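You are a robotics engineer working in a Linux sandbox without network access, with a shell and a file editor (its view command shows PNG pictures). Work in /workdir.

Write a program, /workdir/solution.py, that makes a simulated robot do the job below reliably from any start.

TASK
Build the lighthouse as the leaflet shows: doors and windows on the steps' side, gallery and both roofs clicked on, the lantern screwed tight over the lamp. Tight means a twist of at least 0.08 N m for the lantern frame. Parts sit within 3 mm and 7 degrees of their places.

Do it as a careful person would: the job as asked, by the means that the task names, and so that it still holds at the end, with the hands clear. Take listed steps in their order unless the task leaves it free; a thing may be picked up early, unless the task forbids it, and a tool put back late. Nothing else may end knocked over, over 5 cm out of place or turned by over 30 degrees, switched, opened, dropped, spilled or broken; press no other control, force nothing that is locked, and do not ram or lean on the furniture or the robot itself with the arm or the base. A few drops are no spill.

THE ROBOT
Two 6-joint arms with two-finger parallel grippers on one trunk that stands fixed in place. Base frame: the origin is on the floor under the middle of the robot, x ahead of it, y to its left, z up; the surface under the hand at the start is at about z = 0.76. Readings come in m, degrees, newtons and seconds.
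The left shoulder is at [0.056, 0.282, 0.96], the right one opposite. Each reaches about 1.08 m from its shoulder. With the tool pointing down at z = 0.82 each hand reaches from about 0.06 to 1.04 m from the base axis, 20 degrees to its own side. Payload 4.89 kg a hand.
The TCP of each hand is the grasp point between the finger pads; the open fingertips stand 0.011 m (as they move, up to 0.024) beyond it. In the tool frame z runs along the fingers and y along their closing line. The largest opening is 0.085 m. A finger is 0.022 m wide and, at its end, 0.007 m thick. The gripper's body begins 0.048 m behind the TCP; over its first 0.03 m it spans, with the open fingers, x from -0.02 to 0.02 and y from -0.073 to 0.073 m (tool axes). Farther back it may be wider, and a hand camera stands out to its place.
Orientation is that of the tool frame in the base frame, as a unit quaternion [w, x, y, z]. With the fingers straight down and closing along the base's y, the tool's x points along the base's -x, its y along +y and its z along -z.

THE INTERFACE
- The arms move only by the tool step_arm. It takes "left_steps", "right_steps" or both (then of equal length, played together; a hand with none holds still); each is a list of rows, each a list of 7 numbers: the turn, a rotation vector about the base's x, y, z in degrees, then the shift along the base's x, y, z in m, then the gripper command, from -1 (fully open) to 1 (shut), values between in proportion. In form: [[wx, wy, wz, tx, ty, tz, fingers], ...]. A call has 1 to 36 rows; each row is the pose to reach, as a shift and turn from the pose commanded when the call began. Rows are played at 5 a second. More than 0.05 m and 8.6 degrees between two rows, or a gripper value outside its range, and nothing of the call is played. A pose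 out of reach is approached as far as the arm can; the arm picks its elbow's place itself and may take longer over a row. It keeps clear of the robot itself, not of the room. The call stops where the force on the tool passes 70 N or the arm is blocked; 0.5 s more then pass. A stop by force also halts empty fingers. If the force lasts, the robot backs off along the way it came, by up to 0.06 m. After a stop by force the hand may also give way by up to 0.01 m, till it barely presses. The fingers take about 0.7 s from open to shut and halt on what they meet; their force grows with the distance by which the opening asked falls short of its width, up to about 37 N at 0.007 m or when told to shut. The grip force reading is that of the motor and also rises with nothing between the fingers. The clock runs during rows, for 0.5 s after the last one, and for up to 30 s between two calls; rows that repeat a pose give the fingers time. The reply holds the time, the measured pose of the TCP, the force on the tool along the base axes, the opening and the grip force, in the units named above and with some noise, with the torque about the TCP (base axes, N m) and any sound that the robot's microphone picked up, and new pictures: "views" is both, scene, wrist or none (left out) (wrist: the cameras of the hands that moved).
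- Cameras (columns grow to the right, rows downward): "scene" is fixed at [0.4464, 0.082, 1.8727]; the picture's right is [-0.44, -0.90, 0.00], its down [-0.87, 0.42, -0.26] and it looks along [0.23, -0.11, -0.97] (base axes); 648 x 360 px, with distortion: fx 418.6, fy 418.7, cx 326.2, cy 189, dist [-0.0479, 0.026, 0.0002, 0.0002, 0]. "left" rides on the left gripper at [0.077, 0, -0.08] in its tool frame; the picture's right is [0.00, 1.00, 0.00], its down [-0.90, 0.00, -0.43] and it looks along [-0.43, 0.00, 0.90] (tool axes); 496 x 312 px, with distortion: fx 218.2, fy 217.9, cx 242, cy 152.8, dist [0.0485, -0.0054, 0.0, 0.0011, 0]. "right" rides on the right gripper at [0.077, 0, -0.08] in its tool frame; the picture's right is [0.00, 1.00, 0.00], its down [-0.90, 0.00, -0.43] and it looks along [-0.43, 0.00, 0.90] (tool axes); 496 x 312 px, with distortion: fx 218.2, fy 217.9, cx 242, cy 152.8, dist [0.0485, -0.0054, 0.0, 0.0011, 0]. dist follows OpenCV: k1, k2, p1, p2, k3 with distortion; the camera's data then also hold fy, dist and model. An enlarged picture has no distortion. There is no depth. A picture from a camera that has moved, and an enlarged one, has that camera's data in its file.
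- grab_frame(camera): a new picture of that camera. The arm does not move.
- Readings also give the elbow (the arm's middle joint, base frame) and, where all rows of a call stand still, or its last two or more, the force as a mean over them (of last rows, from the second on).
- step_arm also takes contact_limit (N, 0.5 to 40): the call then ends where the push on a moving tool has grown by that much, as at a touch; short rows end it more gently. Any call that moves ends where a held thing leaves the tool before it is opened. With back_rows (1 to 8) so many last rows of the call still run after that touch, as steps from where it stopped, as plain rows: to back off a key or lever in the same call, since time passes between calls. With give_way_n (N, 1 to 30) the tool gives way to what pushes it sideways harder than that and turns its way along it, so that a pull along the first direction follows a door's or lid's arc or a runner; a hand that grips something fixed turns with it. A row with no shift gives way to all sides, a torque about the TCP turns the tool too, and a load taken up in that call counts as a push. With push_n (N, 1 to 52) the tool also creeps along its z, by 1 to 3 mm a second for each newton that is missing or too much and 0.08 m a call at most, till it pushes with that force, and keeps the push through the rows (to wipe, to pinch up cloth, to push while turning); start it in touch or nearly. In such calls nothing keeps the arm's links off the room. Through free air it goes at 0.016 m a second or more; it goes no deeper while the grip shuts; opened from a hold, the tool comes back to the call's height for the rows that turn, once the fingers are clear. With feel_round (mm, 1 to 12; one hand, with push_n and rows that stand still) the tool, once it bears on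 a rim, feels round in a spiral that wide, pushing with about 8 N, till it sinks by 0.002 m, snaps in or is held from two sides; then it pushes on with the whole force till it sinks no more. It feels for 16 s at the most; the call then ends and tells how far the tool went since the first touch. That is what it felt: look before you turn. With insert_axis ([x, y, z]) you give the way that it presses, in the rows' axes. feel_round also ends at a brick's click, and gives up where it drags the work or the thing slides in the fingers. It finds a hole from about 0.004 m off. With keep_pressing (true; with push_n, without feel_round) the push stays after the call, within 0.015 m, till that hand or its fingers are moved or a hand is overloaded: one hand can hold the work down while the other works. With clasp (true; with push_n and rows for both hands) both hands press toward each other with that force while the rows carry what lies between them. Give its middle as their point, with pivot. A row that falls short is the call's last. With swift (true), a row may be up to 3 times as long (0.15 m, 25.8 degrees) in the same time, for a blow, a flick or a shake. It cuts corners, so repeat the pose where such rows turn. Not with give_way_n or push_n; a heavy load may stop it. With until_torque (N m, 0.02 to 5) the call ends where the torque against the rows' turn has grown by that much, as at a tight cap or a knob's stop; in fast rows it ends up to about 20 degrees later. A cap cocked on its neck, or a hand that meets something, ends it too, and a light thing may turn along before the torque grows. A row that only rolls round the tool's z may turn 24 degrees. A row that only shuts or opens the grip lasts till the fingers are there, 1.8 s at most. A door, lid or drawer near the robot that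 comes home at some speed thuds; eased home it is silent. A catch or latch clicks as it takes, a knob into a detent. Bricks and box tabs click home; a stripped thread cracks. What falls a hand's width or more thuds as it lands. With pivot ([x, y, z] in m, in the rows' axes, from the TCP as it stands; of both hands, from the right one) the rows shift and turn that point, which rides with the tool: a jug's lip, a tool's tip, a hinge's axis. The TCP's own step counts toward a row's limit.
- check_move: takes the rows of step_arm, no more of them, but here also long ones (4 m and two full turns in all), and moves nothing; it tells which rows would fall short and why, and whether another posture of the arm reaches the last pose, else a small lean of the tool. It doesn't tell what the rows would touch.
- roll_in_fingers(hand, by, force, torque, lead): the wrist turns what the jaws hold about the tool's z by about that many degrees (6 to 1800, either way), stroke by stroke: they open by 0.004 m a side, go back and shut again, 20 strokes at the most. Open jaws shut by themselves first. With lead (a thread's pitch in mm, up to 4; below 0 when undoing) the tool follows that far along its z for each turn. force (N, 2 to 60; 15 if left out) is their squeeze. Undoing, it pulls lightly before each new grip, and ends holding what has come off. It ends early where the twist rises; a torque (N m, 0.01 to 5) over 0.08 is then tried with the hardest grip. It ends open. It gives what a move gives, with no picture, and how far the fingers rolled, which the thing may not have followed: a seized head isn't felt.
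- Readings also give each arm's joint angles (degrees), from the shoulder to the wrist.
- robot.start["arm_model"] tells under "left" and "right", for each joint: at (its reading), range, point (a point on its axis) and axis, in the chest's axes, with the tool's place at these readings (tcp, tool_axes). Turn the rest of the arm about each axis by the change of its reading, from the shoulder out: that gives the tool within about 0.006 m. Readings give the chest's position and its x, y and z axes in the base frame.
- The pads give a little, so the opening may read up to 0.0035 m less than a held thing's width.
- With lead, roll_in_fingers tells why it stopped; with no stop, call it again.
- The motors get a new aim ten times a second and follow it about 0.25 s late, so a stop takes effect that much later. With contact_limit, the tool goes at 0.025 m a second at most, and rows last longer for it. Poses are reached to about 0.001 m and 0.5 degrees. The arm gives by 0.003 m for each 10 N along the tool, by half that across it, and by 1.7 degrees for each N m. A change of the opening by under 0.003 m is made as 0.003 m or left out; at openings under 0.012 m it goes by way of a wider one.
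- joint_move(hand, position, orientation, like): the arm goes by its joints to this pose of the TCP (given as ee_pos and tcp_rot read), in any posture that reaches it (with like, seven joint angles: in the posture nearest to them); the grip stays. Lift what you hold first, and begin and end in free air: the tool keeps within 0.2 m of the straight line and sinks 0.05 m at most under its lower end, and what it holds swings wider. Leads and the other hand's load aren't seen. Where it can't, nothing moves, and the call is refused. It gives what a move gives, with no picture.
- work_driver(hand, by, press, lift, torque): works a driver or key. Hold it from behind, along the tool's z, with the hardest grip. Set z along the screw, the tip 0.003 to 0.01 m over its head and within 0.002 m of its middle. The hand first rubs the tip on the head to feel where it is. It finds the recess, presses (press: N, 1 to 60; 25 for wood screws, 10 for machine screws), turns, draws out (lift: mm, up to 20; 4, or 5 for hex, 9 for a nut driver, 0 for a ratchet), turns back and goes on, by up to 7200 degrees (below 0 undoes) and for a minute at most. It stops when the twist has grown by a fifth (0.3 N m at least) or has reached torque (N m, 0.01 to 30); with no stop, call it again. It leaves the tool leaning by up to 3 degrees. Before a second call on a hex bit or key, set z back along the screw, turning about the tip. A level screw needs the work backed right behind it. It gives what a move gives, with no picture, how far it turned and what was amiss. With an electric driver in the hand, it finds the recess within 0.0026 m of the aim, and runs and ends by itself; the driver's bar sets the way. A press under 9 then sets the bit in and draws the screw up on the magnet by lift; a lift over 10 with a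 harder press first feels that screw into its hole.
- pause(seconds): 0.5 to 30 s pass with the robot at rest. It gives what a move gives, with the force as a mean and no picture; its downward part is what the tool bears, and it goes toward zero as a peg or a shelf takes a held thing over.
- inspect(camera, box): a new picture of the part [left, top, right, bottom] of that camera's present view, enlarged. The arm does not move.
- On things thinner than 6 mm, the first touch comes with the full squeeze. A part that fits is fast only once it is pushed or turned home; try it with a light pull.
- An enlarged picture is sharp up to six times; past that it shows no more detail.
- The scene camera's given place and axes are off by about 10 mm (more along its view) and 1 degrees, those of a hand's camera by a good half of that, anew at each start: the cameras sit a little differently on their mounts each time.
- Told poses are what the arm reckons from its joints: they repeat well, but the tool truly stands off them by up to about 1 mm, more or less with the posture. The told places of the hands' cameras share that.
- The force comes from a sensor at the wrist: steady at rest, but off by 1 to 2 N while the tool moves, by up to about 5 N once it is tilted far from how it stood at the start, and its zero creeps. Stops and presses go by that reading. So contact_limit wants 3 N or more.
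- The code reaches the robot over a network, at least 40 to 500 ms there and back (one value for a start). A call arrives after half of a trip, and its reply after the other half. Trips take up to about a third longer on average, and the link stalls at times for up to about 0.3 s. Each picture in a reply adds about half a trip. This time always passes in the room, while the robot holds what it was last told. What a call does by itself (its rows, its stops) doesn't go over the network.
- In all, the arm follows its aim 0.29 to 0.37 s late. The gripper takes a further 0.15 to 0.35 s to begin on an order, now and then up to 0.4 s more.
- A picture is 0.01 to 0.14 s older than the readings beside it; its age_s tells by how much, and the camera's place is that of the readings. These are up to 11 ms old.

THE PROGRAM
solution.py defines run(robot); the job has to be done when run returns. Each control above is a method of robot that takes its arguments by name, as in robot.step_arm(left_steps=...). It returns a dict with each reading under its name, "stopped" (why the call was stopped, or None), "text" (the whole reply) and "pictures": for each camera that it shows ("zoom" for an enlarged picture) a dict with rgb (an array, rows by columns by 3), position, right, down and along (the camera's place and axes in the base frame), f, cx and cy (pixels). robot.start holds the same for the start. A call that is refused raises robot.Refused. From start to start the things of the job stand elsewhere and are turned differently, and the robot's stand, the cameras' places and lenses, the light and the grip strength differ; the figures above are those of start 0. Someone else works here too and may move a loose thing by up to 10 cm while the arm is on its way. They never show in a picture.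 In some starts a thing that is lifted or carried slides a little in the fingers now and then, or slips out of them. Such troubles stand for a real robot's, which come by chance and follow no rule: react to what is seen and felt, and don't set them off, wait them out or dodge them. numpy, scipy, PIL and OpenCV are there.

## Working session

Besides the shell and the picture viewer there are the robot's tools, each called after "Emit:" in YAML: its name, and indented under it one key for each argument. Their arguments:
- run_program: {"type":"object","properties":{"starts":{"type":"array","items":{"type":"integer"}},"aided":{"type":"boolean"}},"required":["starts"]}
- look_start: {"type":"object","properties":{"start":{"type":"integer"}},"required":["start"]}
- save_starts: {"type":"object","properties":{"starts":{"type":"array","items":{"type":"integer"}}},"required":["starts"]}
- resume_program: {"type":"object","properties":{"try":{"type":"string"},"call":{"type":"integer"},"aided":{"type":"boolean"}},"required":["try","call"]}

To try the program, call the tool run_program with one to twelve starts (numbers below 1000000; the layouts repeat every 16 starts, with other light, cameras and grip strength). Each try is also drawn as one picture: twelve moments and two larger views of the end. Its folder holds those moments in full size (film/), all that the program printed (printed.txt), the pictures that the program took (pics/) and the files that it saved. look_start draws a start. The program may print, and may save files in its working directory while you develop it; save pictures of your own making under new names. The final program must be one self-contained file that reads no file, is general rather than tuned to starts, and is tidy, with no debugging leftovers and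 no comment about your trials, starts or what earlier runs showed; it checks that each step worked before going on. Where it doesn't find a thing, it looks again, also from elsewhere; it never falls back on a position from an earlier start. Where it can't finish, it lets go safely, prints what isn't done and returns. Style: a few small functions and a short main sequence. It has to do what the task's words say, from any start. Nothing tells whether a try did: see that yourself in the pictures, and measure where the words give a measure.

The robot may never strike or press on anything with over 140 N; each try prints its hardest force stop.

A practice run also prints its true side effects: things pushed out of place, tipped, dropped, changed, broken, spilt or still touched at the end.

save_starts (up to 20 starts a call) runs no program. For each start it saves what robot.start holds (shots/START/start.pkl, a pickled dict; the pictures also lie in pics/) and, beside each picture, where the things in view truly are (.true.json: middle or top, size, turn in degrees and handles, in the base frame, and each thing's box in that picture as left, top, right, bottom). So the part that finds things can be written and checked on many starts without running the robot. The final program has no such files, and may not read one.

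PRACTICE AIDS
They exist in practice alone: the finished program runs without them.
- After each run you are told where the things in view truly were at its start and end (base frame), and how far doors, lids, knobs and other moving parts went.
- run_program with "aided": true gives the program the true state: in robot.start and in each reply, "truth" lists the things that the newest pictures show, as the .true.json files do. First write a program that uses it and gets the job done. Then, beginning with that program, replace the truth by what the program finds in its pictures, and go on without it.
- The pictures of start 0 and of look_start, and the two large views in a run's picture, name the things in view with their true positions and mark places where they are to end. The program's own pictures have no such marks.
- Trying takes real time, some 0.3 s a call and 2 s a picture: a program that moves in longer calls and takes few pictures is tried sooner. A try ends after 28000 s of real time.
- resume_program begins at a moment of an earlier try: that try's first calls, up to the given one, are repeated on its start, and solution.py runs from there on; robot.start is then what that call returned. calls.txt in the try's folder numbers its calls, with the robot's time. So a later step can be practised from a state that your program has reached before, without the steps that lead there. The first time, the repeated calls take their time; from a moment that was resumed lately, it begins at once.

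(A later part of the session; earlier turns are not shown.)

View /workdir/v/scenes0.png

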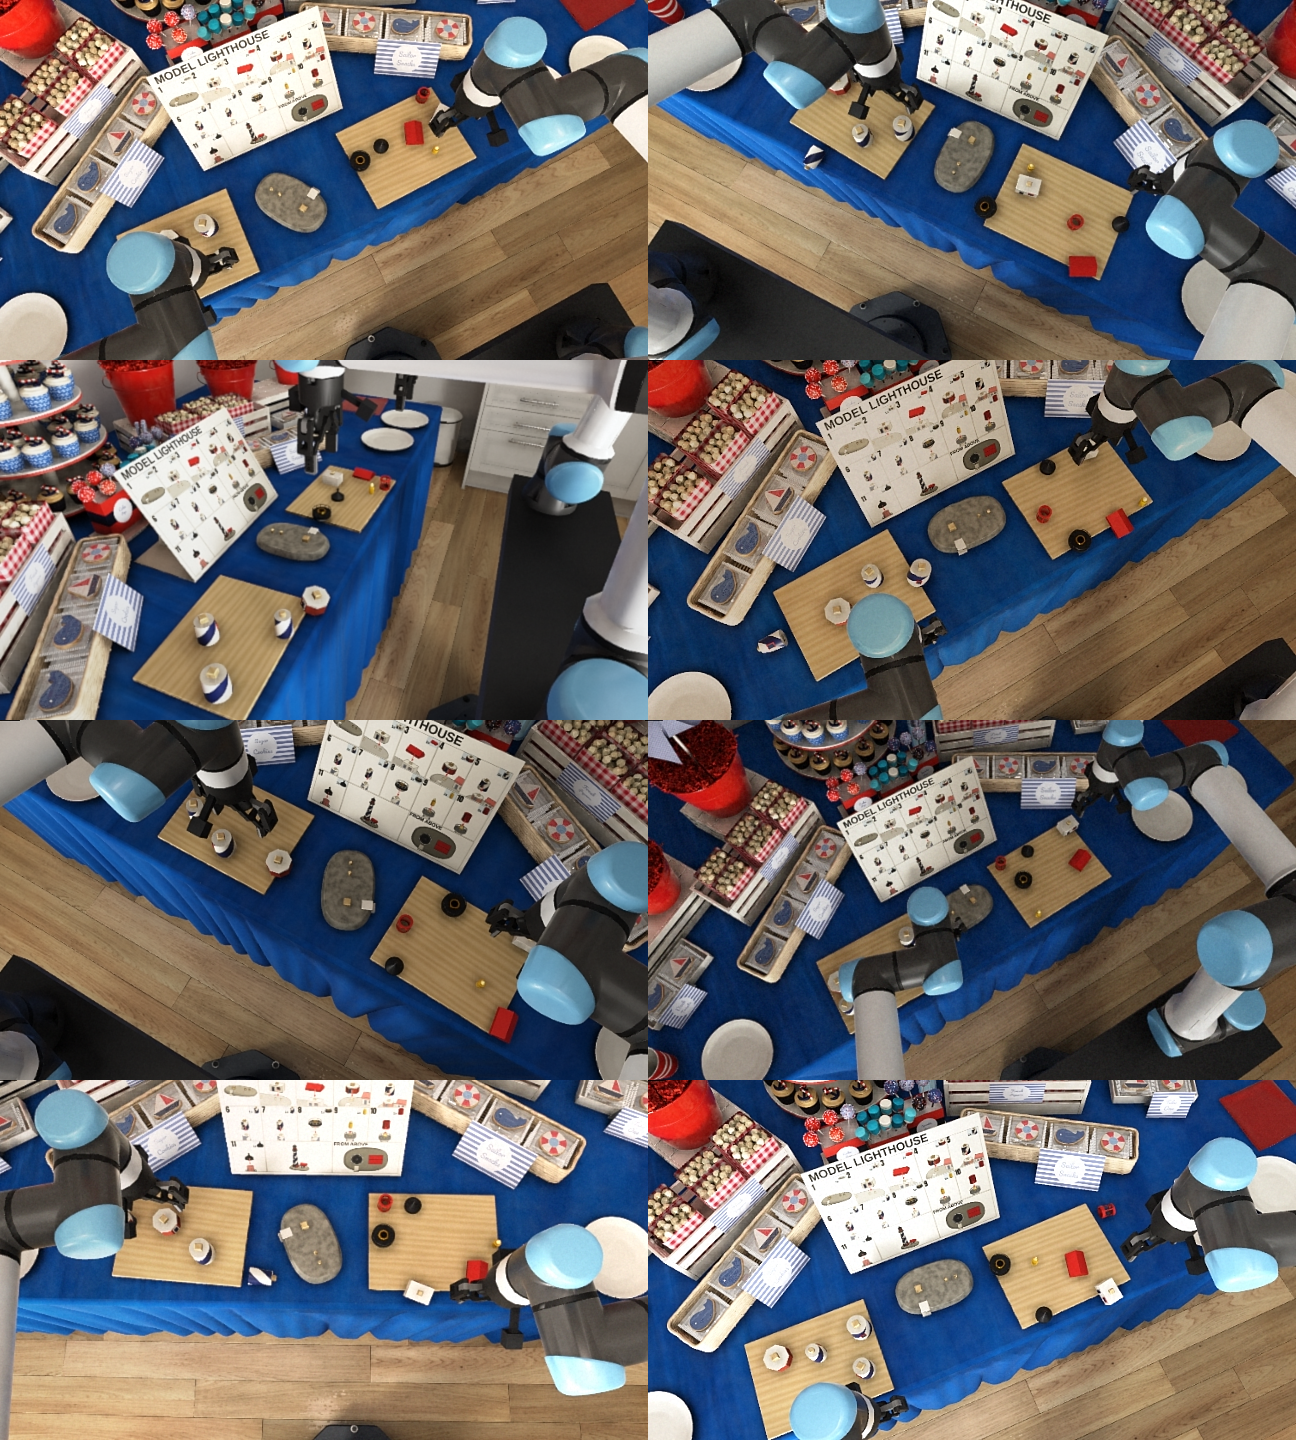

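View /workdir/v/scenes1.png

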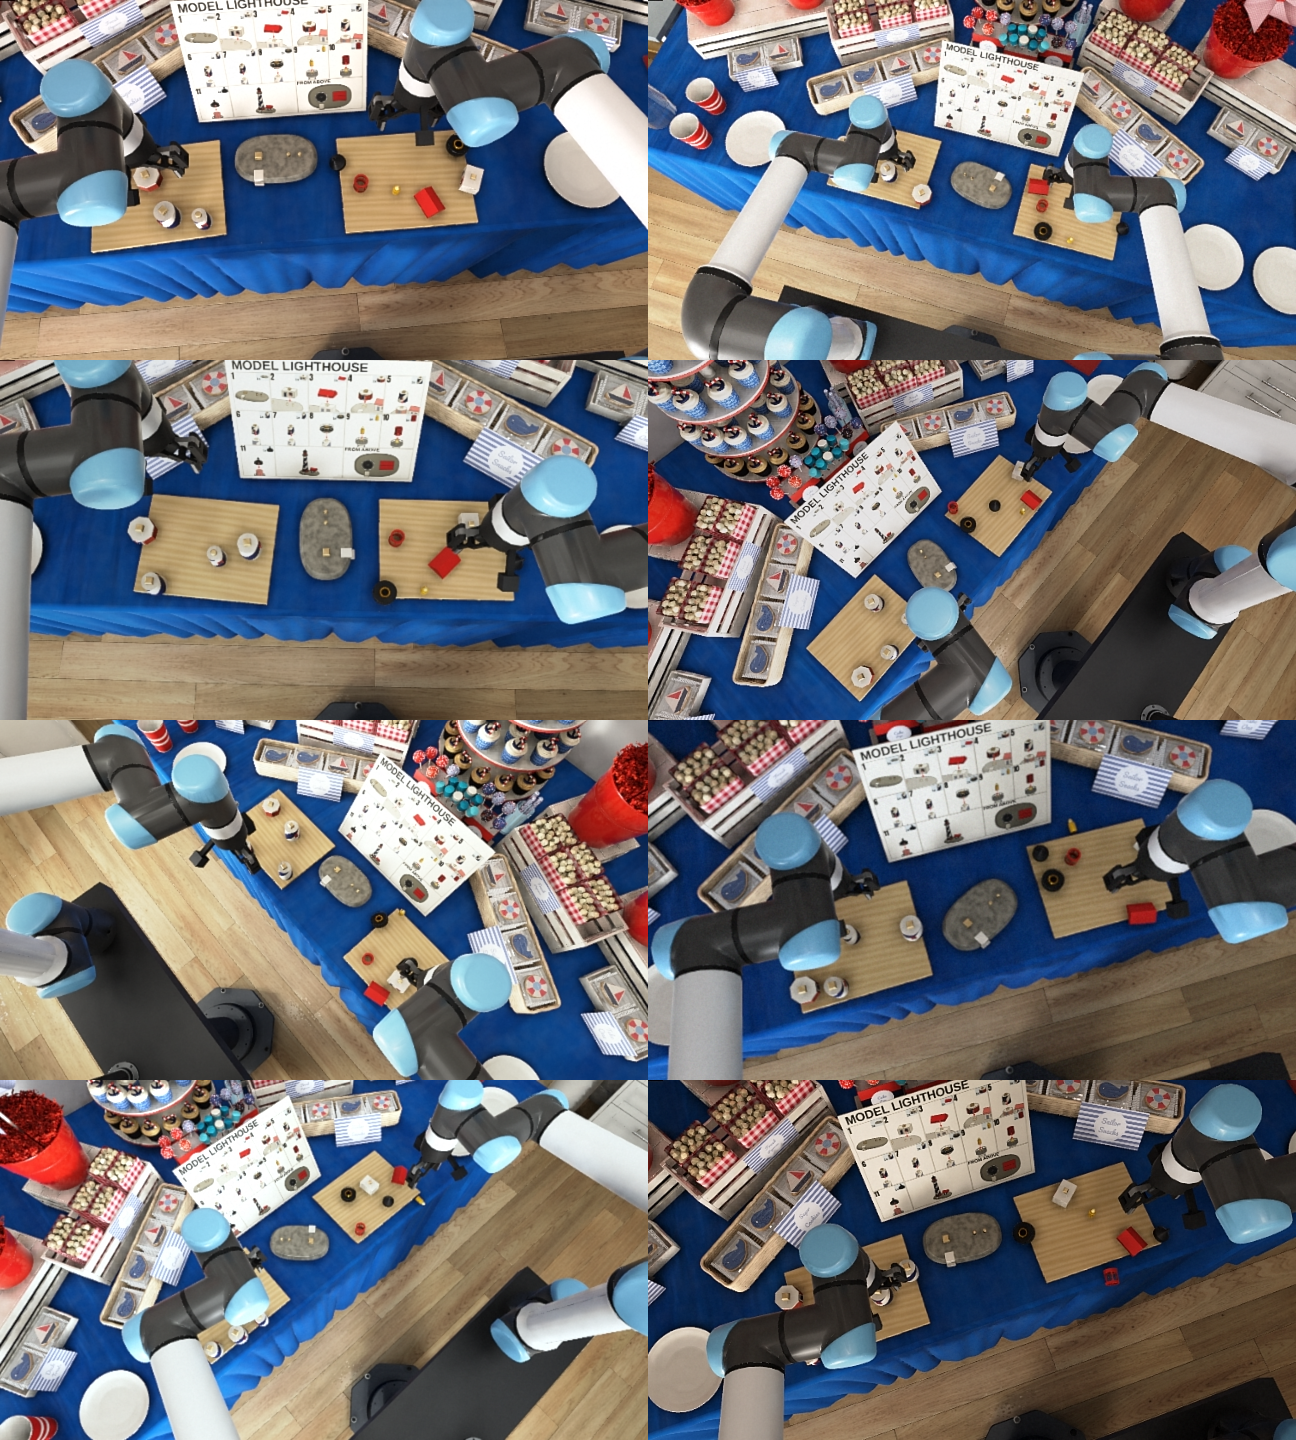

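```bash
cd /workdir; python3 -c "
import json,pickle
for i in range(16):
    t=json.load(open(f'shots/{i}/pics/000_scene.true.json'))['things']
    s=pickle.load(open(f'shots/{i}/start.pkl','rb'))
    print('---',i,s['left_ee_pos'],s['right_ee_pos'],s['chest position'], s['pictures']['scene']['position'])
    for x in t: print('  ',x['name'][:22],x['centre'],x['size'] if i<3 or 'rock' in x['name'] else '',x['yaw'],x['tilt'] or '')
"
```

```text
--- 0 [0.5758, 0.2728, 1.0559] [0.6326, -0.3084, 1.0513] [0.0001, -0.0, 0.96] [0.4464 0.082  1.8727]
   lighthouse rock [0.702, 0.063, 0.778] [0.2, 0.128, 0.036] 33.0 
   brick plinth [0.74, 0.389, 0.79] [0.056, 0.056, 0.042] -65.0 
   wide tower drum [0.735, 0.285, 0.801] [0.053, 0.053, 0.064] -121.0 
   middle tower drum [0.638, 0.277, 0.801] [0.046, 0.046, 0.064] -159.0 
   narrow tower drum [0.648, 0.496, 0.8] [0.04, 0.04, 0.062] -102.0 
   little lamp [0.657, -0.347, 0.787] [0.016, 0.016, 0.037] 44.0 
   cottage [0.735, -0.408, 0.788] [0.056, 0.04, 0.038] 125.0 
   gallery [0.718, -0.148, 0.782] [0.055, 0.055, 0.026] 119.0 
   lantern frame [0.812, -0.393, 0.787] [0.033, 0.031, 0.036] -173.0 
   pointed lantern roof [0.734, -0.221, 0.787] [0.041, 0.041, 0.036] 16.0 
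   cottage roof [0.727, -0.32, 0.781] [0.062, 0.048, 0.025] 157.0 
   lighthouse parts board [0.708, -0.285, 0.764] [0.31, 0.24, 0.009] -88.0 
   lighthouse parts board [0.696, 0.363, 0.764] [0.31, 0.24, 0.009] -91.0 
   striped menu card [0.927, -0.404, 0.799] [0.175, 0.1, 0.001] -121.0 51
   wrapped lifebuoy biscu [0.944, -0.537, 0.831] [0.104, 0.08, 0.018] -119.0 
--- 1 [0.6045, 0.1158, 1.018] [0.6445, -0.4448, 1.0135] [0.0001, 0.0, 0.96] [ 0.321  -0.2094  1.8126]
   lighthouse rock [0.637, -0.028, 0.778] [0.2, 0.128, 0.036] 178.0 
   brick plinth [0.672, 0.366, 0.79] [0.056, 0.056, 0.042] 129.0 
   wide tower drum [0.628, 0.141, 0.801] [0.053, 0.053, 0.064] 105.0 
   middle tower drum [0.565, 0.226, 0.801] [0.046, 0.046, 0.064] 53.0 
   narrow tower drum [0.457, 0.317, 0.778] [0.04, 0.04, 0.062] -76.0 94
   little lamp [0.678, -0.196, 0.787] [0.016, 0.016, 0.037] -52.0 
   cottage [0.63, -0.209, 0.788] [0.056, 0.04, 0.038] -81.0 
   gallery [0.535, -0.139, 0.778] [0.055, 0.055, 0.026] 92.0 22
   lantern frame [0.595, -0.35, 0.787] [0.033, 0.031, 0.036] 61.0 
   pointed lantern roof [0.643, -0.455, 0.787] [0.041, 0.041, 0.036] 95.0 
   cottage roof [0.507, -0.408, 0.781] [0.062, 0.048, 0.025] 115.0 
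   striped menu card [0.827, -0.454, 0.799] [0.175, 0.1, 0.001] -121.0 51
   lighthouse parts board [0.615, -0.305, 0.764] [0.31, 0.24, 0.009] -90.0 
   lighthouse parts board [0.626, 0.27, 0.764] [0.31, 0.24, 0.009] -95.0 
   wrapped lifebuoy biscu [0.844, -0.587, 0.831] [0.104, 0.08, 0.018] -119.0 
   wrapped lifebuoy biscu [0.845, -0.586, 0.813] [0.104, 0.08, 0.018] -122.0 
--- 2 [0.5426, 0.1402, 1.1016] [0.4904, -0.2719, 1.0808] [-0.0001, 0.0, 0.9599] [0.2599 0.7668 1.445 ]
   lighthouse rock [0.684, 0.013, 0.778] [0.2, 0.128, 0.036] 1.0 
   brick plinth [0.535, 0.199, 0.787] [0.056, 0.056, 0.042] 141.0 14
   wide tower drum [0.612, 0.466, 0.801] [0.053, 0.053, 0.064] 100.0 
   middle tower drum [0.702, 0.37, 0.801] [0.046, 0.046, 0.064] -35.0 
   narrow tower drum [0.563, 0.295, 0.8] [0.04, 0.04, 0.062] 40.0 
   little lamp [0.567, -0.301, 0.787] [0.016, 0.016, 0.037] 138.0 
   cottage [0.705, -0.317, 0.788] [0.056, 0.04, 0.038] -3.0 
   gallery [0.657, -0.117, 0.782] [0.055, 0.055, 0.026] 92.0 
   lantern frame [0.538, -0.347, 0.787] [0.033, 0.031, 0.036] -33.0 
   pointed lantern roof [0.653, -0.231, 0.787] [0.041, 0.041, 0.036] -118.0 
   cottage roof [0.623, -0.395, 0.781] [0.062, 0.048, 0.025] -6.0 
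   lighthouse parts board [0.646, -0.262, 0.764] [0.31, 0.24, 0.009] -93.0 
   lighthouse parts board [0.664, 0.35, 0.764] [0.31, 0.24, 0.009] -88.0 
--- 3 [0.5286, 0.1868, 1.031] [0.6983, -0.3343, 1.0174] [-0.0, -0.0002, 0.96] [0.3954 0.1474 1.8623]
   lighthouse rock [0.772, -0.071, 0.778] [0.2, 0.128, 0.036] -95.0 
   brick plinth [0.726, 0.297, 0.79]  -16.0 
   wide tower drum [0.714, 0.09, 0.798]  -123.0 17
   middle tower drum [0.762, 0.191, 0.801]  109.0 
   narrow tower drum [0.739, 0.465, 0.778]  -2.0 94
   little lamp [0.6, -0.483, 0.787]  -89.0 
   cottage [0.801, -0.446, 0.788]  168.0 
   gallery [0.593, -0.283, 0.782]  -74.0 
   lantern frame [0.695, -0.245, 0.787]  -103.0 
   pointed lantern roof [0.805, -0.329, 0.787]  -34.0 
   cottage roof [0.582, -0.403, 0.78]  1.0 14
   lighthouse parts board [0.71, -0.361, 0.764]  -90.0 
   lighthouse parts board [0.737, 0.259, 0.764]  -89.0 
   striped menu card [0.927, -0.504, 0.799]  -121.0 51
   wrapped whale biscuit [1.004, -0.535, 0.831]  -119.0 
   leaflet [0.98, -0.07, 0.893]  -90.0 
--- 4 [0.5816, 0.1653, 1.0785] [0.6119, -0.3461, 1.0764] [-0.0, -0.0001, 0.96] [ 0.2996 -0.1608  1.8251]
   lighthouse rock [0.67, -0.017, 0.778] [0.2, 0.128, 0.036] 23.0 
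   brick plinth [0.641, 0.155, 0.79]  102.0 
   wide tower drum [0.619, 0.294, 0.801]  -141.0 
   middle tower drum [0.661, 0.4, 0.801]  -55.0 
   narrow tower drum [0.74, 0.431, 0.8]  -154.0 
   little lamp [0.611, -0.375, 0.787]  -66.0 
   cottage [0.753, -0.43, 0.788]  88.0 
   gallery [0.746, -0.247, 0.782]  140.0 
   lantern frame [0.651, -0.168, 0.787]  -76.0 
   pointed lantern roof [0.556, -0.192, 0.787]  1.0 
   cottage roof [0.556, -0.458, 0.779]  4.0 14
   lighthouse parts board [0.655, -0.299, 0.764]  -94.0 
   lighthouse parts board [0.682, 0.305, 0.764]  -90.0 
   striped menu card [0.877, -0.454, 0.799]  -121.0 51
   wrapped whale biscuit [0.954, -0.485, 0.831]  -119.0 
   wrapped lifebuoy biscu [0.894, -0.587, 0.831]  -119.0 
--- 5 [0.5466, 0.1201, 1.0154] [0.6592, -0.4084, 1.0603] [0.0001, 0.0001, 0.9599] [0.2097 0.2046 2.1464]
   lighthouse rock [0.685, -0.012, 0.778] [0.2, 0.128, 0.036] 92.0 
   brick plinth [0.668, 0.405, 0.79]  92.0 
   wide tower drum [0.683, 0.171, 0.801]  -20.0 
   middle tower drum [0.592, 0.41, 0.801]  -41.0 
   narrow tower drum [0.629, 0.316, 0.8]  171.0 
   little lamp [0.549, -0.2, 0.787]  -180.0 
   cottage [0.752, -0.447, 0.788]  -88.0 
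   gallery [0.664, -0.219, 0.782]  -162.0 
   lantern frame [0.748, -0.19, 0.787]  95.0 
   pointed lantern roof [0.744, -0.289, 0.787]  118.0 
   cottage roof [0.633, -0.414, 0.781]  112.0 
   lighthouse parts board [0.653, -0.311, 0.764]  -88.0 
   lighthouse parts board [0.643, 0.288, 0.764]  -91.0 
   striped menu card [0.877, -0.454, 0.799]  -121.0 51
   wrapped lifebuoy biscu [0.894, -0.587, 0.831]  -119.0 
   wrapped whale biscuit [0.954, -0.485, 0.831]  -119.0 
--- 6 [0.6847, 0.4057, 1.0678] [0.531, -0.1791, 1.0454] [0.0, 0.0001, 0.9599] [0.3832 0.0959 1.8538]
   lighthouse rock [0.705, 0.14, 0.778] [0.2, 0.128, 0.036] -158.0 
   brick plinth [0.749, 0.485, 0.79]  -36.0 
   wide tower drum [0.675, 0.391, 0.801]  -178.0 
   middle tower drum [0.751, 0.587, 0.801]  -23.0 
   narrow tower drum [0.619, 0.248, 0.778]  -8.0 94
   little lamp [0.706, -0.3, 0.787]  -63.0 
   cottage [0.586, -0.112, 0.786]  70.0 16
   gallery [0.72, -0.032, 0.782]  -167.0 
   lantern frame [0.802, -0.037, 0.787]  -93.0 
   pointed lantern roof [0.802, -0.106, 0.787]  -161.0 
   cottage roof [0.632, -0.252, 0.781]  173.0 
   lighthouse parts board [0.728, 0.447, 0.764]  -94.0 
   lighthouse parts board [0.715, -0.155, 0.764]  -90.0 
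   striped menu card [0.944, 0.506, 0.802]  -55.0 59
   wrapped whale biscuit [0.969, 0.601, 0.831]  -53.0 
   wrapped lifebuoy biscu [0.966, 0.6, 0.813]  -55.0 
--- 7 [0.5384, 0.1562, 1.0356] [0.6256, -0.4372, 1.1008] [0.0001, 0.0001, 0.9599] [ 0.4398 -0.0188  1.903 ]
   lighthouse rock [0.817, -0.048, 0.778] [0.2, 0.128, 0.036] -93.0 
   brick plinth [0.788, 0.364, 0.79]  101.0 
   wide tower drum [0.783, 0.158, 0.801]  -81.0 
   middle tower drum [0.686, 0.178, 0.801]  -140.0 
   narrow tower drum [0.764, 0.273, 0.8]  61.0 
   little lamp [0.779, -0.308, 0.787]  -155.0 
   cottage [0.632, -0.445, 0.787]  -171.0 16
   gallery [0.802, -0.222, 0.782]  -139.0 
   lantern frame [0.837, -0.549, 0.776]  -7.0 90
   pointed lantern roof [0.643, -0.271, 0.787]  96.0 
   cottage roof [0.732, -0.406, 0.781]  166.0 
   lighthouse parts board [0.738, 0.286, 0.764]  -90.0 
   lighthouse parts board [0.757, -0.36, 0.764]  -88.0 
--- 8 [0.5367, 0.3489, 1.05] [0.5979, -0.1112, 1.0532] [0.0002, 0.0, 0.9601] [0.2104 0.0684 1.8266]
   lighthouse rock [0.666, 0.152, 0.778] [0.2, 0.128, 0.036] -92.0 
   brick plinth [0.637, 0.455, 0.79]  115.0 
   wide tower drum [0.539, 0.402, 0.801]  -133.0 
   middle tower drum [0.617, 0.551, 0.801]  -53.0 
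   narrow tower drum [0.523, 0.324, 0.8]  -70.0 
   little lamp [0.559, -0.126, 0.787]  168.0 
   cottage [0.571, -0.306, 0.788]  156.0 
   gallery [0.66, -0.289, 0.782]  18.0 
   lantern frame [0.581, -0.044, 0.787]  -30.0 
   pointed lantern roof [0.643, 0.01, 0.785]  93.0 25
   cottage roof [0.526, -0.201, 0.781]  23.0 
   lighthouse parts board [0.59, -0.154, 0.764]  -90.0 
   lighthouse parts board [0.6, 0.436, 0.764]  -86.0 
   striped menu card [0.827, -0.304, 0.799]  -121.0 51
   leaflet [0.88, 0.13, 0.893]  -90.0 
   striped menu card [0.844, 0.506, 0.802]  -55.0 59
--- 9 [0.5302, 0.3147, 1.015] [0.5921, -0.1569, 1.0102] [0.0001, 0.0001, 0.96] [ 0.1427 -0.0329  2.1742]
   lighthouse rock [0.624, 0.084, 0.778] [0.2, 0.128, 0.036] 77.0 
   brick plinth [0.537, 0.252, 0.79]  135.0 
   wide tower drum [0.578, 0.373, 0.801]  52.0 
   middle tower drum [0.628, 0.539, 0.801]  -172.0 
   narrow tower drum [0.526, 0.534, 0.8]  158.0 
   little lamp [0.518, -0.221, 0.787]  -43.0 
   cottage [0.679, -0.31, 0.788]  63.0 
   gallery [0.521, -0.135, 0.782]  -145.0 
   lantern frame [0.599, -0.115, 0.787]  -83.0 
   pointed lantern roof [0.598, -0.375, 0.783]  -166.0 17
   cottage roof [0.662, -0.091, 0.781]  -82.0 
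   lighthouse parts board [0.615, -0.205, 0.764]  -90.0 
   lighthouse parts board [0.615, 0.405, 0.764]  -90.0 
   striped menu card [0.827, -0.354, 0.799]  -121.0 51
   leaflet [0.88, 0.08, 0.893]  -90.0 
   striped menu card [0.844, 0.456, 0.802]  -55.0 59
--- 10 [0.6539, 0.3923, 1.1129] [0.5408, -0.1472, 1.0501] [0.0, -0.0001, 0.9601] [0.3253 0.1309 1.8455]
   lighthouse rock [0.633, 0.125, 0.778] [0.2, 0.128, 0.036] 2.0 
   brick plinth [0.637, 0.556, 0.79]  -97.0 
   wide tower drum [0.602, 0.302, 0.801]  8.0 
   middle tower drum [0.51, 0.511, 0.801]  90.0 
   narrow tower drum [0.578, 0.375, 0.8]  -57.0 
   little lamp [0.511, -0.099, 0.787]  -132.0 
   cottage [0.666, -0.209, 0.788]  1.0 
   gallery [0.503, -0.008, 0.782]  -114.0 
   lantern frame [0.631, -0.037, 0.787]  165.0 
   pointed lantern roof [0.585, -0.322, 0.784]  87.0 20
   cottage roof [0.579, -0.15, 0.781]  -45.0 
   lighthouse parts board [0.615, -0.155, 0.764]  -90.0 
   lighthouse parts board [0.605, 0.404, 0.764]  -94.0 
   striped menu card [0.844, 0.506, 0.802]  -55.0 59
   wrapped whale biscuit [0.869, 0.601, 0.831]  -53.0 
   striped menu card [0.827, -0.304, 0.799]  -121.0 51
--- 11 [0.5259, 0.1937, 1.0743] [0.625, -0.2758, 1.0433] [-0.0, 0.0001, 0.96] [0.4555 0.1927 1.836 ]
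   lighthouse rock [0.72, 0.091, 0.778] [0.2, 0.128, 0.036] -13.0 
   brick plinth [0.638, 0.479, 0.79]  162.0 
   wide tower drum [0.769, 0.301, 0.801]  -113.0 
   middle tower drum [0.627, 0.374, 0.801]  101.0 
   narrow tower drum [0.653, 0.265, 0.8]  143.0 
   little lamp [0.617, -0.254, 0.787]  -4.0 
   cottage [0.723, -0.368, 0.788]  110.0 
   gallery [0.723, -0.092, 0.782]  47.0 
   lantern frame [0.803, -0.104, 0.787]  -176.0 
   pointed lantern roof [0.704, -0.21, 0.787]  132.0 
   cottage roof [0.622, -0.312, 0.781]  -2.0 
   lighthouse parts board [0.7, -0.23, 0.764]  -88.0 
   striped menu card [0.927, -0.354, 0.799]  -121.0 51
   lighthouse parts board [0.72, 0.388, 0.764]  -88.0 
   wrapped lifebuoy biscu [0.944, -0.487, 0.831]  -119.0 
   wrapped lifebuoy biscu [0.945, -0.486, 0.813]  -122.0 
--- 12 [0.5344, 0.1692, 1.0594] [0.63, -0.3317, 1.051] [0.0001, -0.0001, 0.9601] [ 0.4589 -0.2199  1.7543]
   lighthouse rock [0.77, 0.033, 0.778] [0.2, 0.128, 0.036] -89.0 
   brick plinth [0.761, 0.406, 0.79]  121.0 
   wide tower drum [0.752, 0.281, 0.801]  -4.0 
   middle tower drum [0.641, 0.182, 0.801]  169.0 
   narrow tower drum [0.596, 0.329, 0.8]  -3.0 
   little lamp [0.829, -0.171, 0.787]  127.0 
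   cottage [0.668, -0.316, 0.788]  -83.0 
   gallery [0.758, -0.143, 0.78]  167.0 30
   lantern frame [0.644, -0.205, 0.787]  39.0 
   pointed lantern roof [0.735, -0.305, 0.787]  -63.0 
   cottage roof [0.597, -0.297, 0.781]  -76.0 
   lighthouse parts board [0.715, -0.305, 0.764]  -90.0 
   lighthouse parts board [0.715, 0.305, 0.764]  -90.0 
   striped menu card [0.927, -0.454, 0.799]  -121.0 51
--- 13 [0.6782, 0.2635, 1.0338] [0.5647, -0.2542, 1.0773] [0.0, 0.0001, 0.96] [0.3903 0.0983 1.8553]
   lighthouse rock [0.646, 0.005, 0.778] [0.2, 0.128, 0.036] -62.0 
   brick plinth [0.574, 0.44, 0.79]  -1.0 
   wide tower drum [0.651, 0.171, 0.801]  -91.0 
   middle tower drum [0.562, 0.367, 0.801]  3.0 
   narrow tower drum [0.673, 0.313, 0.8]  146.0 
   little lamp [0.812, -0.279, 0.768]  -90.0 90
   cottage [0.704, -0.441, 0.788]  31.0 
   gallery [0.679, -0.183, 0.782]  -173.0 
   lantern frame [0.724, -0.248, 0.787]  -153.0 
   pointed lantern roof [0.757, -0.178, 0.787]  41.0 
   cottage roof [0.549, -0.368, 0.781]  -99.0 
   lighthouse parts board [0.652, 0.309, 0.764]  -88.0 
   striped menu card [0.894, 0.356, 0.802]  -55.0 59
   lighthouse parts board [0.665, -0.305, 0.764]  -90.0 
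   wrapped whale biscuit [0.919, 0.451, 0.831]  -53.0 
   wrapped lifebuoy biscu [0.916, 0.45, 0.813]  -55.0 
--- 14 [0.6341, 0.1815, 1.0508] [0.5539, -0.3677, 1.047] [0.0, -0.0001, 0.9599] [0.3295 0.182  1.8275]
   lighthouse rock [0.728, -0.049, 0.778] [0.2, 0.128, 0.036] 46.0 
   brick plinth [0.754, 0.407, 0.79]  -98.0 
   wide tower drum [0.607, 0.291, 0.801]  -68.0 
   middle tower drum [0.619, 0.374, 0.801]  30.0 
   narrow tower drum [0.599, 0.208, 0.8]  -178.0 
   little lamp [0.567, -0.479, 0.768]  90.0 90
   cottage [0.729, -0.376, 0.788]  6.0 
   gallery [0.749, -0.292, 0.782]  -23.0 
   lantern frame [0.624, -0.231, 0.787]  140.0 
   pointed lantern roof [0.641, -0.386, 0.787]  41.0 
   cottage roof [0.69, -0.492, 0.781]  124.0 
   lighthouse parts board [0.715, 0.255, 0.764]  -90.0 
   lighthouse parts board [0.714, -0.351, 0.764]  -90.0 
   striped menu card [0.944, 0.306, 0.802]  -55.0 59
--- 15 [0.5986, 0.2234, 1.0045] [0.5701, -0.3205, 1.096] [-0.0, -0.0, 0.96] [0.3483 0.077  1.8858]
   lighthouse rock [0.722, 0.009, 0.778] [0.2, 0.128, 0.036] -97.0 
   brick plinth [0.712, 0.457, 0.79]  -15.0 
   wide tower drum [0.648, 0.24, 0.801]  -113.0 
   middle tower drum [0.68, 0.16, 0.801]  -179.0 
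   narrow tower drum [0.556, 0.432, 0.8]  -73.0 
   little lamp [0.673, -0.32, 0.787]  -149.0 
   cottage [0.745, -0.274, 0.788]  131.0 
   gallery [0.68, -0.142, 0.779]  80.0 29
   lantern frame [0.506, -0.303, 0.776]  -103.0 90
   pointed lantern roof [0.567, -0.472, 0.784]  -83.0 20
   cottage roof [0.573, -0.389, 0.781]  -161.0 
   lighthouse parts board [0.665, 0.305, 0.764]  -90.0 
   lighthouse parts board [0.665, -0.305, 0.764]  -90.0 
   striped menu card [0.894, 0.356, 0.802]  -55.0 59
   wrapped whale biscuit [0.919, 0.451, 0.831]  -53.0 
   wrapped lifebuoy biscu [0.916, 0.45, 0.813]  -55.0 
```

```bash
cd /workdir
cat > solution.py <<'EOF'
import numpy as np, pickle
from scipy.spatial.transform import Rotation as Rot
from PIL import Image

def quat(R):
    x,y,z,w=Rot.from_matrix(R).as_quat(); return [w,x,y,z]
def mat(q): return Rot.from_quat([q[1],q[2],q[3],q[0]]).as_matrix()
DOWN=np.diag([-1.,1,-1])
def Rz(a): return Rot.from_euler('z',a,degrees=True).as_matrix()
def Ry(a): return Rot.from_euler('y',a,degrees=True).as_matrix()
def run(robot):
    st={'r':robot.start}
    def move(h,p,R,g=-1):
        r=st['r']; p0=np.array(r[h+'_ee_pos']); R0=mat(r[h+'_tcp_rot'])
        w=Rot.from_matrix(R@R0.T).as_rotvec(degrees=True); d=np.array(p)-p0
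        n=int(max(np.linalg.norm(w)/8,np.linalg.norm(d)/0.045))+1
        rows=[list(w*(i+1)/n)+list(d*(i+1)/n)+[g] for i in range(n)]
        rows+= [rows[-1]]
        st['r']=robot.step_arm(**{h+'_steps':rows}); print(st['r']['text'])
    def proj(p,X):
        d=np.array(X)-p['position']; z=d@p['along']
        return p['cx']+p['f']*(d@p['right'])/z, p['cy']+p['f']*(d@p['down'])/z, z
    def zoom(cam,p,X,s,name):
        u,v,z=proj(p,X); w=p['f']*s/z
        r=robot.inspect(camera=cam,box=[int(u-w*1.59),int(v-w),int(u+w*1.59),int(v+w)])
        print(r['text']); q=r['pictures']['zoom']; print({k:(v if k!='rgb' else v.shape) for k,v in q.items()})
        Image.fromarray(q['rgb']).save(name+'.png')
    move('left',[0.55,0.45,1.05],DOWN)
    move('right',[0.70,-0.02,1.06],Ry(-25)@DOWN)
    r=robot.grab_frame(camera='right'); p=r['pictures']['right']
    Image.fromarray(p['rgb']).save('leaf.png')
    for i,(y,z) in enumerate([(y,z) for z in (0.07,0,-0.07) for y in (0.12,0,-0.12)]):
        try: zoom('right',p,[0.98+z*0.5,-0.02+y,0.893+z],0.05,f'leaf{i}')
        except Exception as e: print(e)
EOF
```

```text
(no output)
```

Emit:
run_program:
  starts: [0]
  aided: true

```text
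start 0: the program ran to its end; ended at 12 s after 12 calls; force stops 0; side effects: none; picture: runs/002_start0/film.png
truly, at the start (base frame, m): lighthouse rock middle [0.702, 0.063, 0.778], turned 33.0 degrees; brick plinth middle [0.74, 0.389, 0.79], turned -65.0 degrees; wide tower drum middle [0.735, 0.285, 0.801], turned -121.0 degrees; middle tower drum middle [0.638, 0.277, 0.801], turned -159.0 degrees; narrow tower drum middle [0.648, 0.496, 0.8], turned -102.0 degrees; little lamp middle [0.657, -0.347, 0.787], turned 44.0 degrees; cottage middle [0.735, -0.408, 0.788], turned 125.0 degrees; gallery middle [0.718, -0.148, 0.782], turned 119.0 degrees; lantern frame middle [0.812, -0.393, 0.787], turned -173.0 degrees; pointed lantern roof middle [0.734, -0.221, 0.787], turned 16.0 degrees; cottage roof middle [0.727, -0.32, 0.781], turned 157.0 degrees; lighthouse parts board middle [0.708, -0.285, 0.764], turned -88.0 degrees; lighthouse parts board middle [0.696, 0.363, 0.764], turned -91.0 degrees; striped menu card middle [0.927, -0.404, 0.799], turned -121.0 degrees; wrapped lifebuoy biscuit middle [0.944, -0.537, 0.831], turned -119.0 degrees
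truly, at the end (base frame, m): lighthouse rock middle [0.702, 0.063, 0.778], turned 33.0 degrees; brick plinth middle [0.74, 0.389, 0.79], turned -65.0 degrees; wide tower drum middle [0.735, 0.285, 0.801], turned -121.0 degrees; middle tower drum middle [0.638, 0.277, 0.801], turned -159.0 degrees; narrow tower drum middle [0.648, 0.496, 0.8], turned -102.0 degrees; cottage middle [0.735, -0.408, 0.788], turned 125.0 degrees; gallery middle [0.718, -0.148, 0.782], turned 119.0 degrees; lantern frame middle [0.812, -0.393, 0.787], turned -173.0 degrees; pointed lantern roof middle [0.734, -0.221, 0.787], turned 16.0 degrees; cottage roof middle [0.727, -0.32, 0.781], turned 157.0 degrees; lighthouse parts board middle [0.696, 0.363, 0.764], turned -91.0 degrees; leaflet middle [0.98, 0.03, 0.893], turned -90.0 degrees; lighthouse parts board middle [0.708, -0.285, 0.764], turned -88.0 degrees; wrapped whale biscuit middle [0.898, 0.597, 0.813], turned -54.0 degrees
6 times; it has an f, cx and cy of its own
{'position': array([ 0.596 , -0.0204,  1.1007]), 'right': array([-0.0018,  1.    , -0.0025]), 'down': array([0.6396, 0.003 , 0.7687]), 'along': array([ 7.687e-01, -3.000e-04, -6.396e-01]), 'f': 1279.7, 'cx': 251.2, 'cy': -342.7, 'age_s': 0.038, 'rgb': (312, 496, 3)}
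5.92 times; it has an f, cx and cy of its own
{'position': array([ 0.596 , -0.0204,  1.1007]), 'right': array([-0.0018,  1.    , -0.0025]), 'down': array([0.6396, 0.003 , 0.7687]), 'along': array([ 7.687e-01, -2.000e-04, -6.396e-01]), 'f': 1290.7, 'cx': 624.7, 'cy': -345.6, 'age_s': 0.022, 'rgb': (312, 496, 3)}
6.12 times; it has an f, cx and cy of its own
{'position': array([ 0.596 , -0.0204,  1.1007]), 'right': array([-0.0018,  1.    , -0.0025]), 'down': array([0.6396, 0.003 , 0.7687]), 'along': array([ 7.687e-01, -3.000e-04, -6.396e-01]), 'f': 1336.0, 'cx': -118.5, 'cy': -110.4, 'age_s': 0.049, 'rgb': (312, 496, 3)}
6.13 times; it has an f, cx and cy of its own
{'position': array([ 0.596 , -0.0204,  1.1007]), 'right': array([-0.0017,  1.    , -0.0025]), 'down': array([0.6396, 0.003 , 0.7687]), 'along': array([ 7.687e-01, -3.000e-04, -6.396e-01]), 'f': 1338.2, 'cx': 251.1, 'cy': -111.5, 'age_s': 0.042, 'rgb': (312, 496, 3)}
6.12 times; it has an f, cx and cy of its own
{'position': array([ 0.596 , -0.0204,  1.1007]), 'right': array([-0.0017,  1.    , -0.0025]), 'down': array([0.6396, 0.003 , 0.7687]), 'along': array([ 7.687e-01, -3.000e-04, -6.396e-01]), 'f': 1336.0, 'cx': 621.2, 'cy': -104.5, 'age_s': 0.036, 'rgb': (312, 496, 3)}
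6.36 times; it has an f, cx and cy of its own
{'position': array([ 0.596 , -0.0204,  1.1007]), 'right': array([-0.0017,  1.    , -0.0025]), 'down': array([0.6396, 0.003 , 0.7687]), 'along': array([ 7.687e-01, -3.000e-04, -6.396e-01]), 'f': 1388.7, 'cx': -121.0, 'cy': 125.7, 'age_s': 0.029, 'rgb': (312, 496, 3)}
6.35 times; it has an f, cx and cy of its own
{'position': array([ 0.596 , -0.0204,  1.1007]), 'right': array([-0.0018,  1.    , -0.0025]), 'down': array([0.6396, 0.003 , 0.7687]), 'along': array([ 7.687e-01, -2.000e-04, -6.396e-01]), 'f': 1386.4, 'cx': 248.1, 'cy': 126.0, 'age_s': 0.046, 'rgb': (312, 496, 3)}
6.35 times; it has an f, cx and cy of its own
{'position': array([ 0.596 , -0.0204,  1.1007]), 'right': array([-0.0018,  1.    , -0.0025]), 'down': array([0.6396, 0.003 , 0.7687]), 'along': array([ 7.687e-01, -3.000e-04, -6.396e-01]), 'f': 1386.4, 'cx': 620.3, 'cy': 132.2, 'age_s': 0.026, 'rgb': (312, 496, 3)}
```

```bash
cd /workdir; ls runs/002_start0 runs/002_start0/pics; head -40 runs/002_start0/printed.txt; cat runs/002_start0/calls.txt | head; python3 -c "
from PIL import Image
W=Image.new('RGB',(496*3,312*3))
for i in range(9):
    W.paste(Image.open(f'runs/002_start0/leaf{i}.png'),((2-i%3)*496,(2-i//3)*312))
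W.rotate(180).save('v/leaf.png')
"
```

```text
runs/002_start0:
calls.txt
film
film.png
leaf.png
leaf0.png
leaf1.png
leaf2.png
leaf3.png
leaf4.png
leaf5.png
leaf6.png
leaf7.png
leaf8.png
pics
printed.txt
solution.py

runs/002_start0/pics:
000_left.json
000_left.png
000_right.json
000_right.png
000_scene.json
000_scene.png
003_right.json
003_right.png
004_zoom.json
004_zoom.png
006_zoom.json
006_zoom.png
007_zoom.json
007_zoom.png
008_zoom.json
008_zoom.png
009_zoom.json
009_zoom.png
010_zoom.json
010_zoom.png
011_zoom.json
011_zoom.png
012_zoom.json
012_zoom.png
014_zoom.json
014_zoom.png
t: 1.9
left_ee_pos: [0.5497, 0.4502, 1.05]
left_tcp_rot: [0.001, 0.0, 1.0, -0.001]
left_force: [0.1, -0.1, -0.4]
left_moment: [0.01, 0.01, 0.0]
left_gripper_width: 0.085
left_grip_force: 0.1
left_joint angles: [-19.4, -1.2, 0.0, 104.9, 103.7, 89.9, -19.4]
left_elbow: [0.0539, 0.41, 1.3851]
right_ee_pos: [0.6328, -0.3079, 1.0512]
right_tcp_rot: [0.0, 0.0, 1.0, 0.0]
right_force: [0.3, -0.1, -0.1]
right_moment: [0.01, 0.04, 0.01]
right_gripper_width: 0.085
right_grip_force: 0.0
right_joint angles: [-2.2, 11.5, 0.0, 90.7, 102.2, 90.0, -2.2]
right_elbow: [0.145, -0.416, 1.3761]
left joints allow a turn about the tool's z of: [150.0, -190.0]
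chest position: [0.0001, -0.0, 0.96]
chest axes: [[1.0, 0.0001, 0.0], [-0.0001, 1.0, 0.0], [0.0, 0.0, 1.0]]
t: 4.5
left_ee_pos: [0.5496, 0.4501, 1.0501]
left_tcp_rot: [0.0, 0.0, 1.0, 0.0]
left_force: [-0.1, 0.4, -0.3]
left_moment: [-0.05, -0.03, 0.01]
left_gripper_width: 0.085
left_grip_force: 0.1
left_joint angles: [-19.4, -1.2, 0.0, 104.9, 103.7, 90.0, -19.3]
left_elbow: [0.0539, 0.41, 1.3851]
right_ee_pos: [0.6997, -0.0201, 1.0599]
right_tcp_rot: [0.215, -0.001, 0.977, -0.001]
right_force: [0.2, -0.9, -0.2]
right_moment: [0.06, 0.03, 0.06]
right_gripper_width: 0.085
right_grip_force: 0.1
right_joint angles: [25.1, 26.0, 0.0, 78.9, 127.5, 100.4, 22.9]
right_elbow: [0.226, -0.335, 1.342]
right joints allow a turn about the tool's z of: [150.0, -190.0]
chest position: [0.0001, -0.0001, 0.96]
chest axes: [[1.0, 0.0001, 0.0], [-0.0001, 1.0, 0.0001], [0.0, -0.0001, 1.0]]
1 1.9 s step_arm
2 4.5 s step_arm
3 4.9 s grab_frame
4 5.7 s inspect
5 6.5 s inspect
6 7.2 s inspect
7 8.0 s inspect
8 8.7 s inspect
9 9.5 s inspect
10 10.2 s inspect
```

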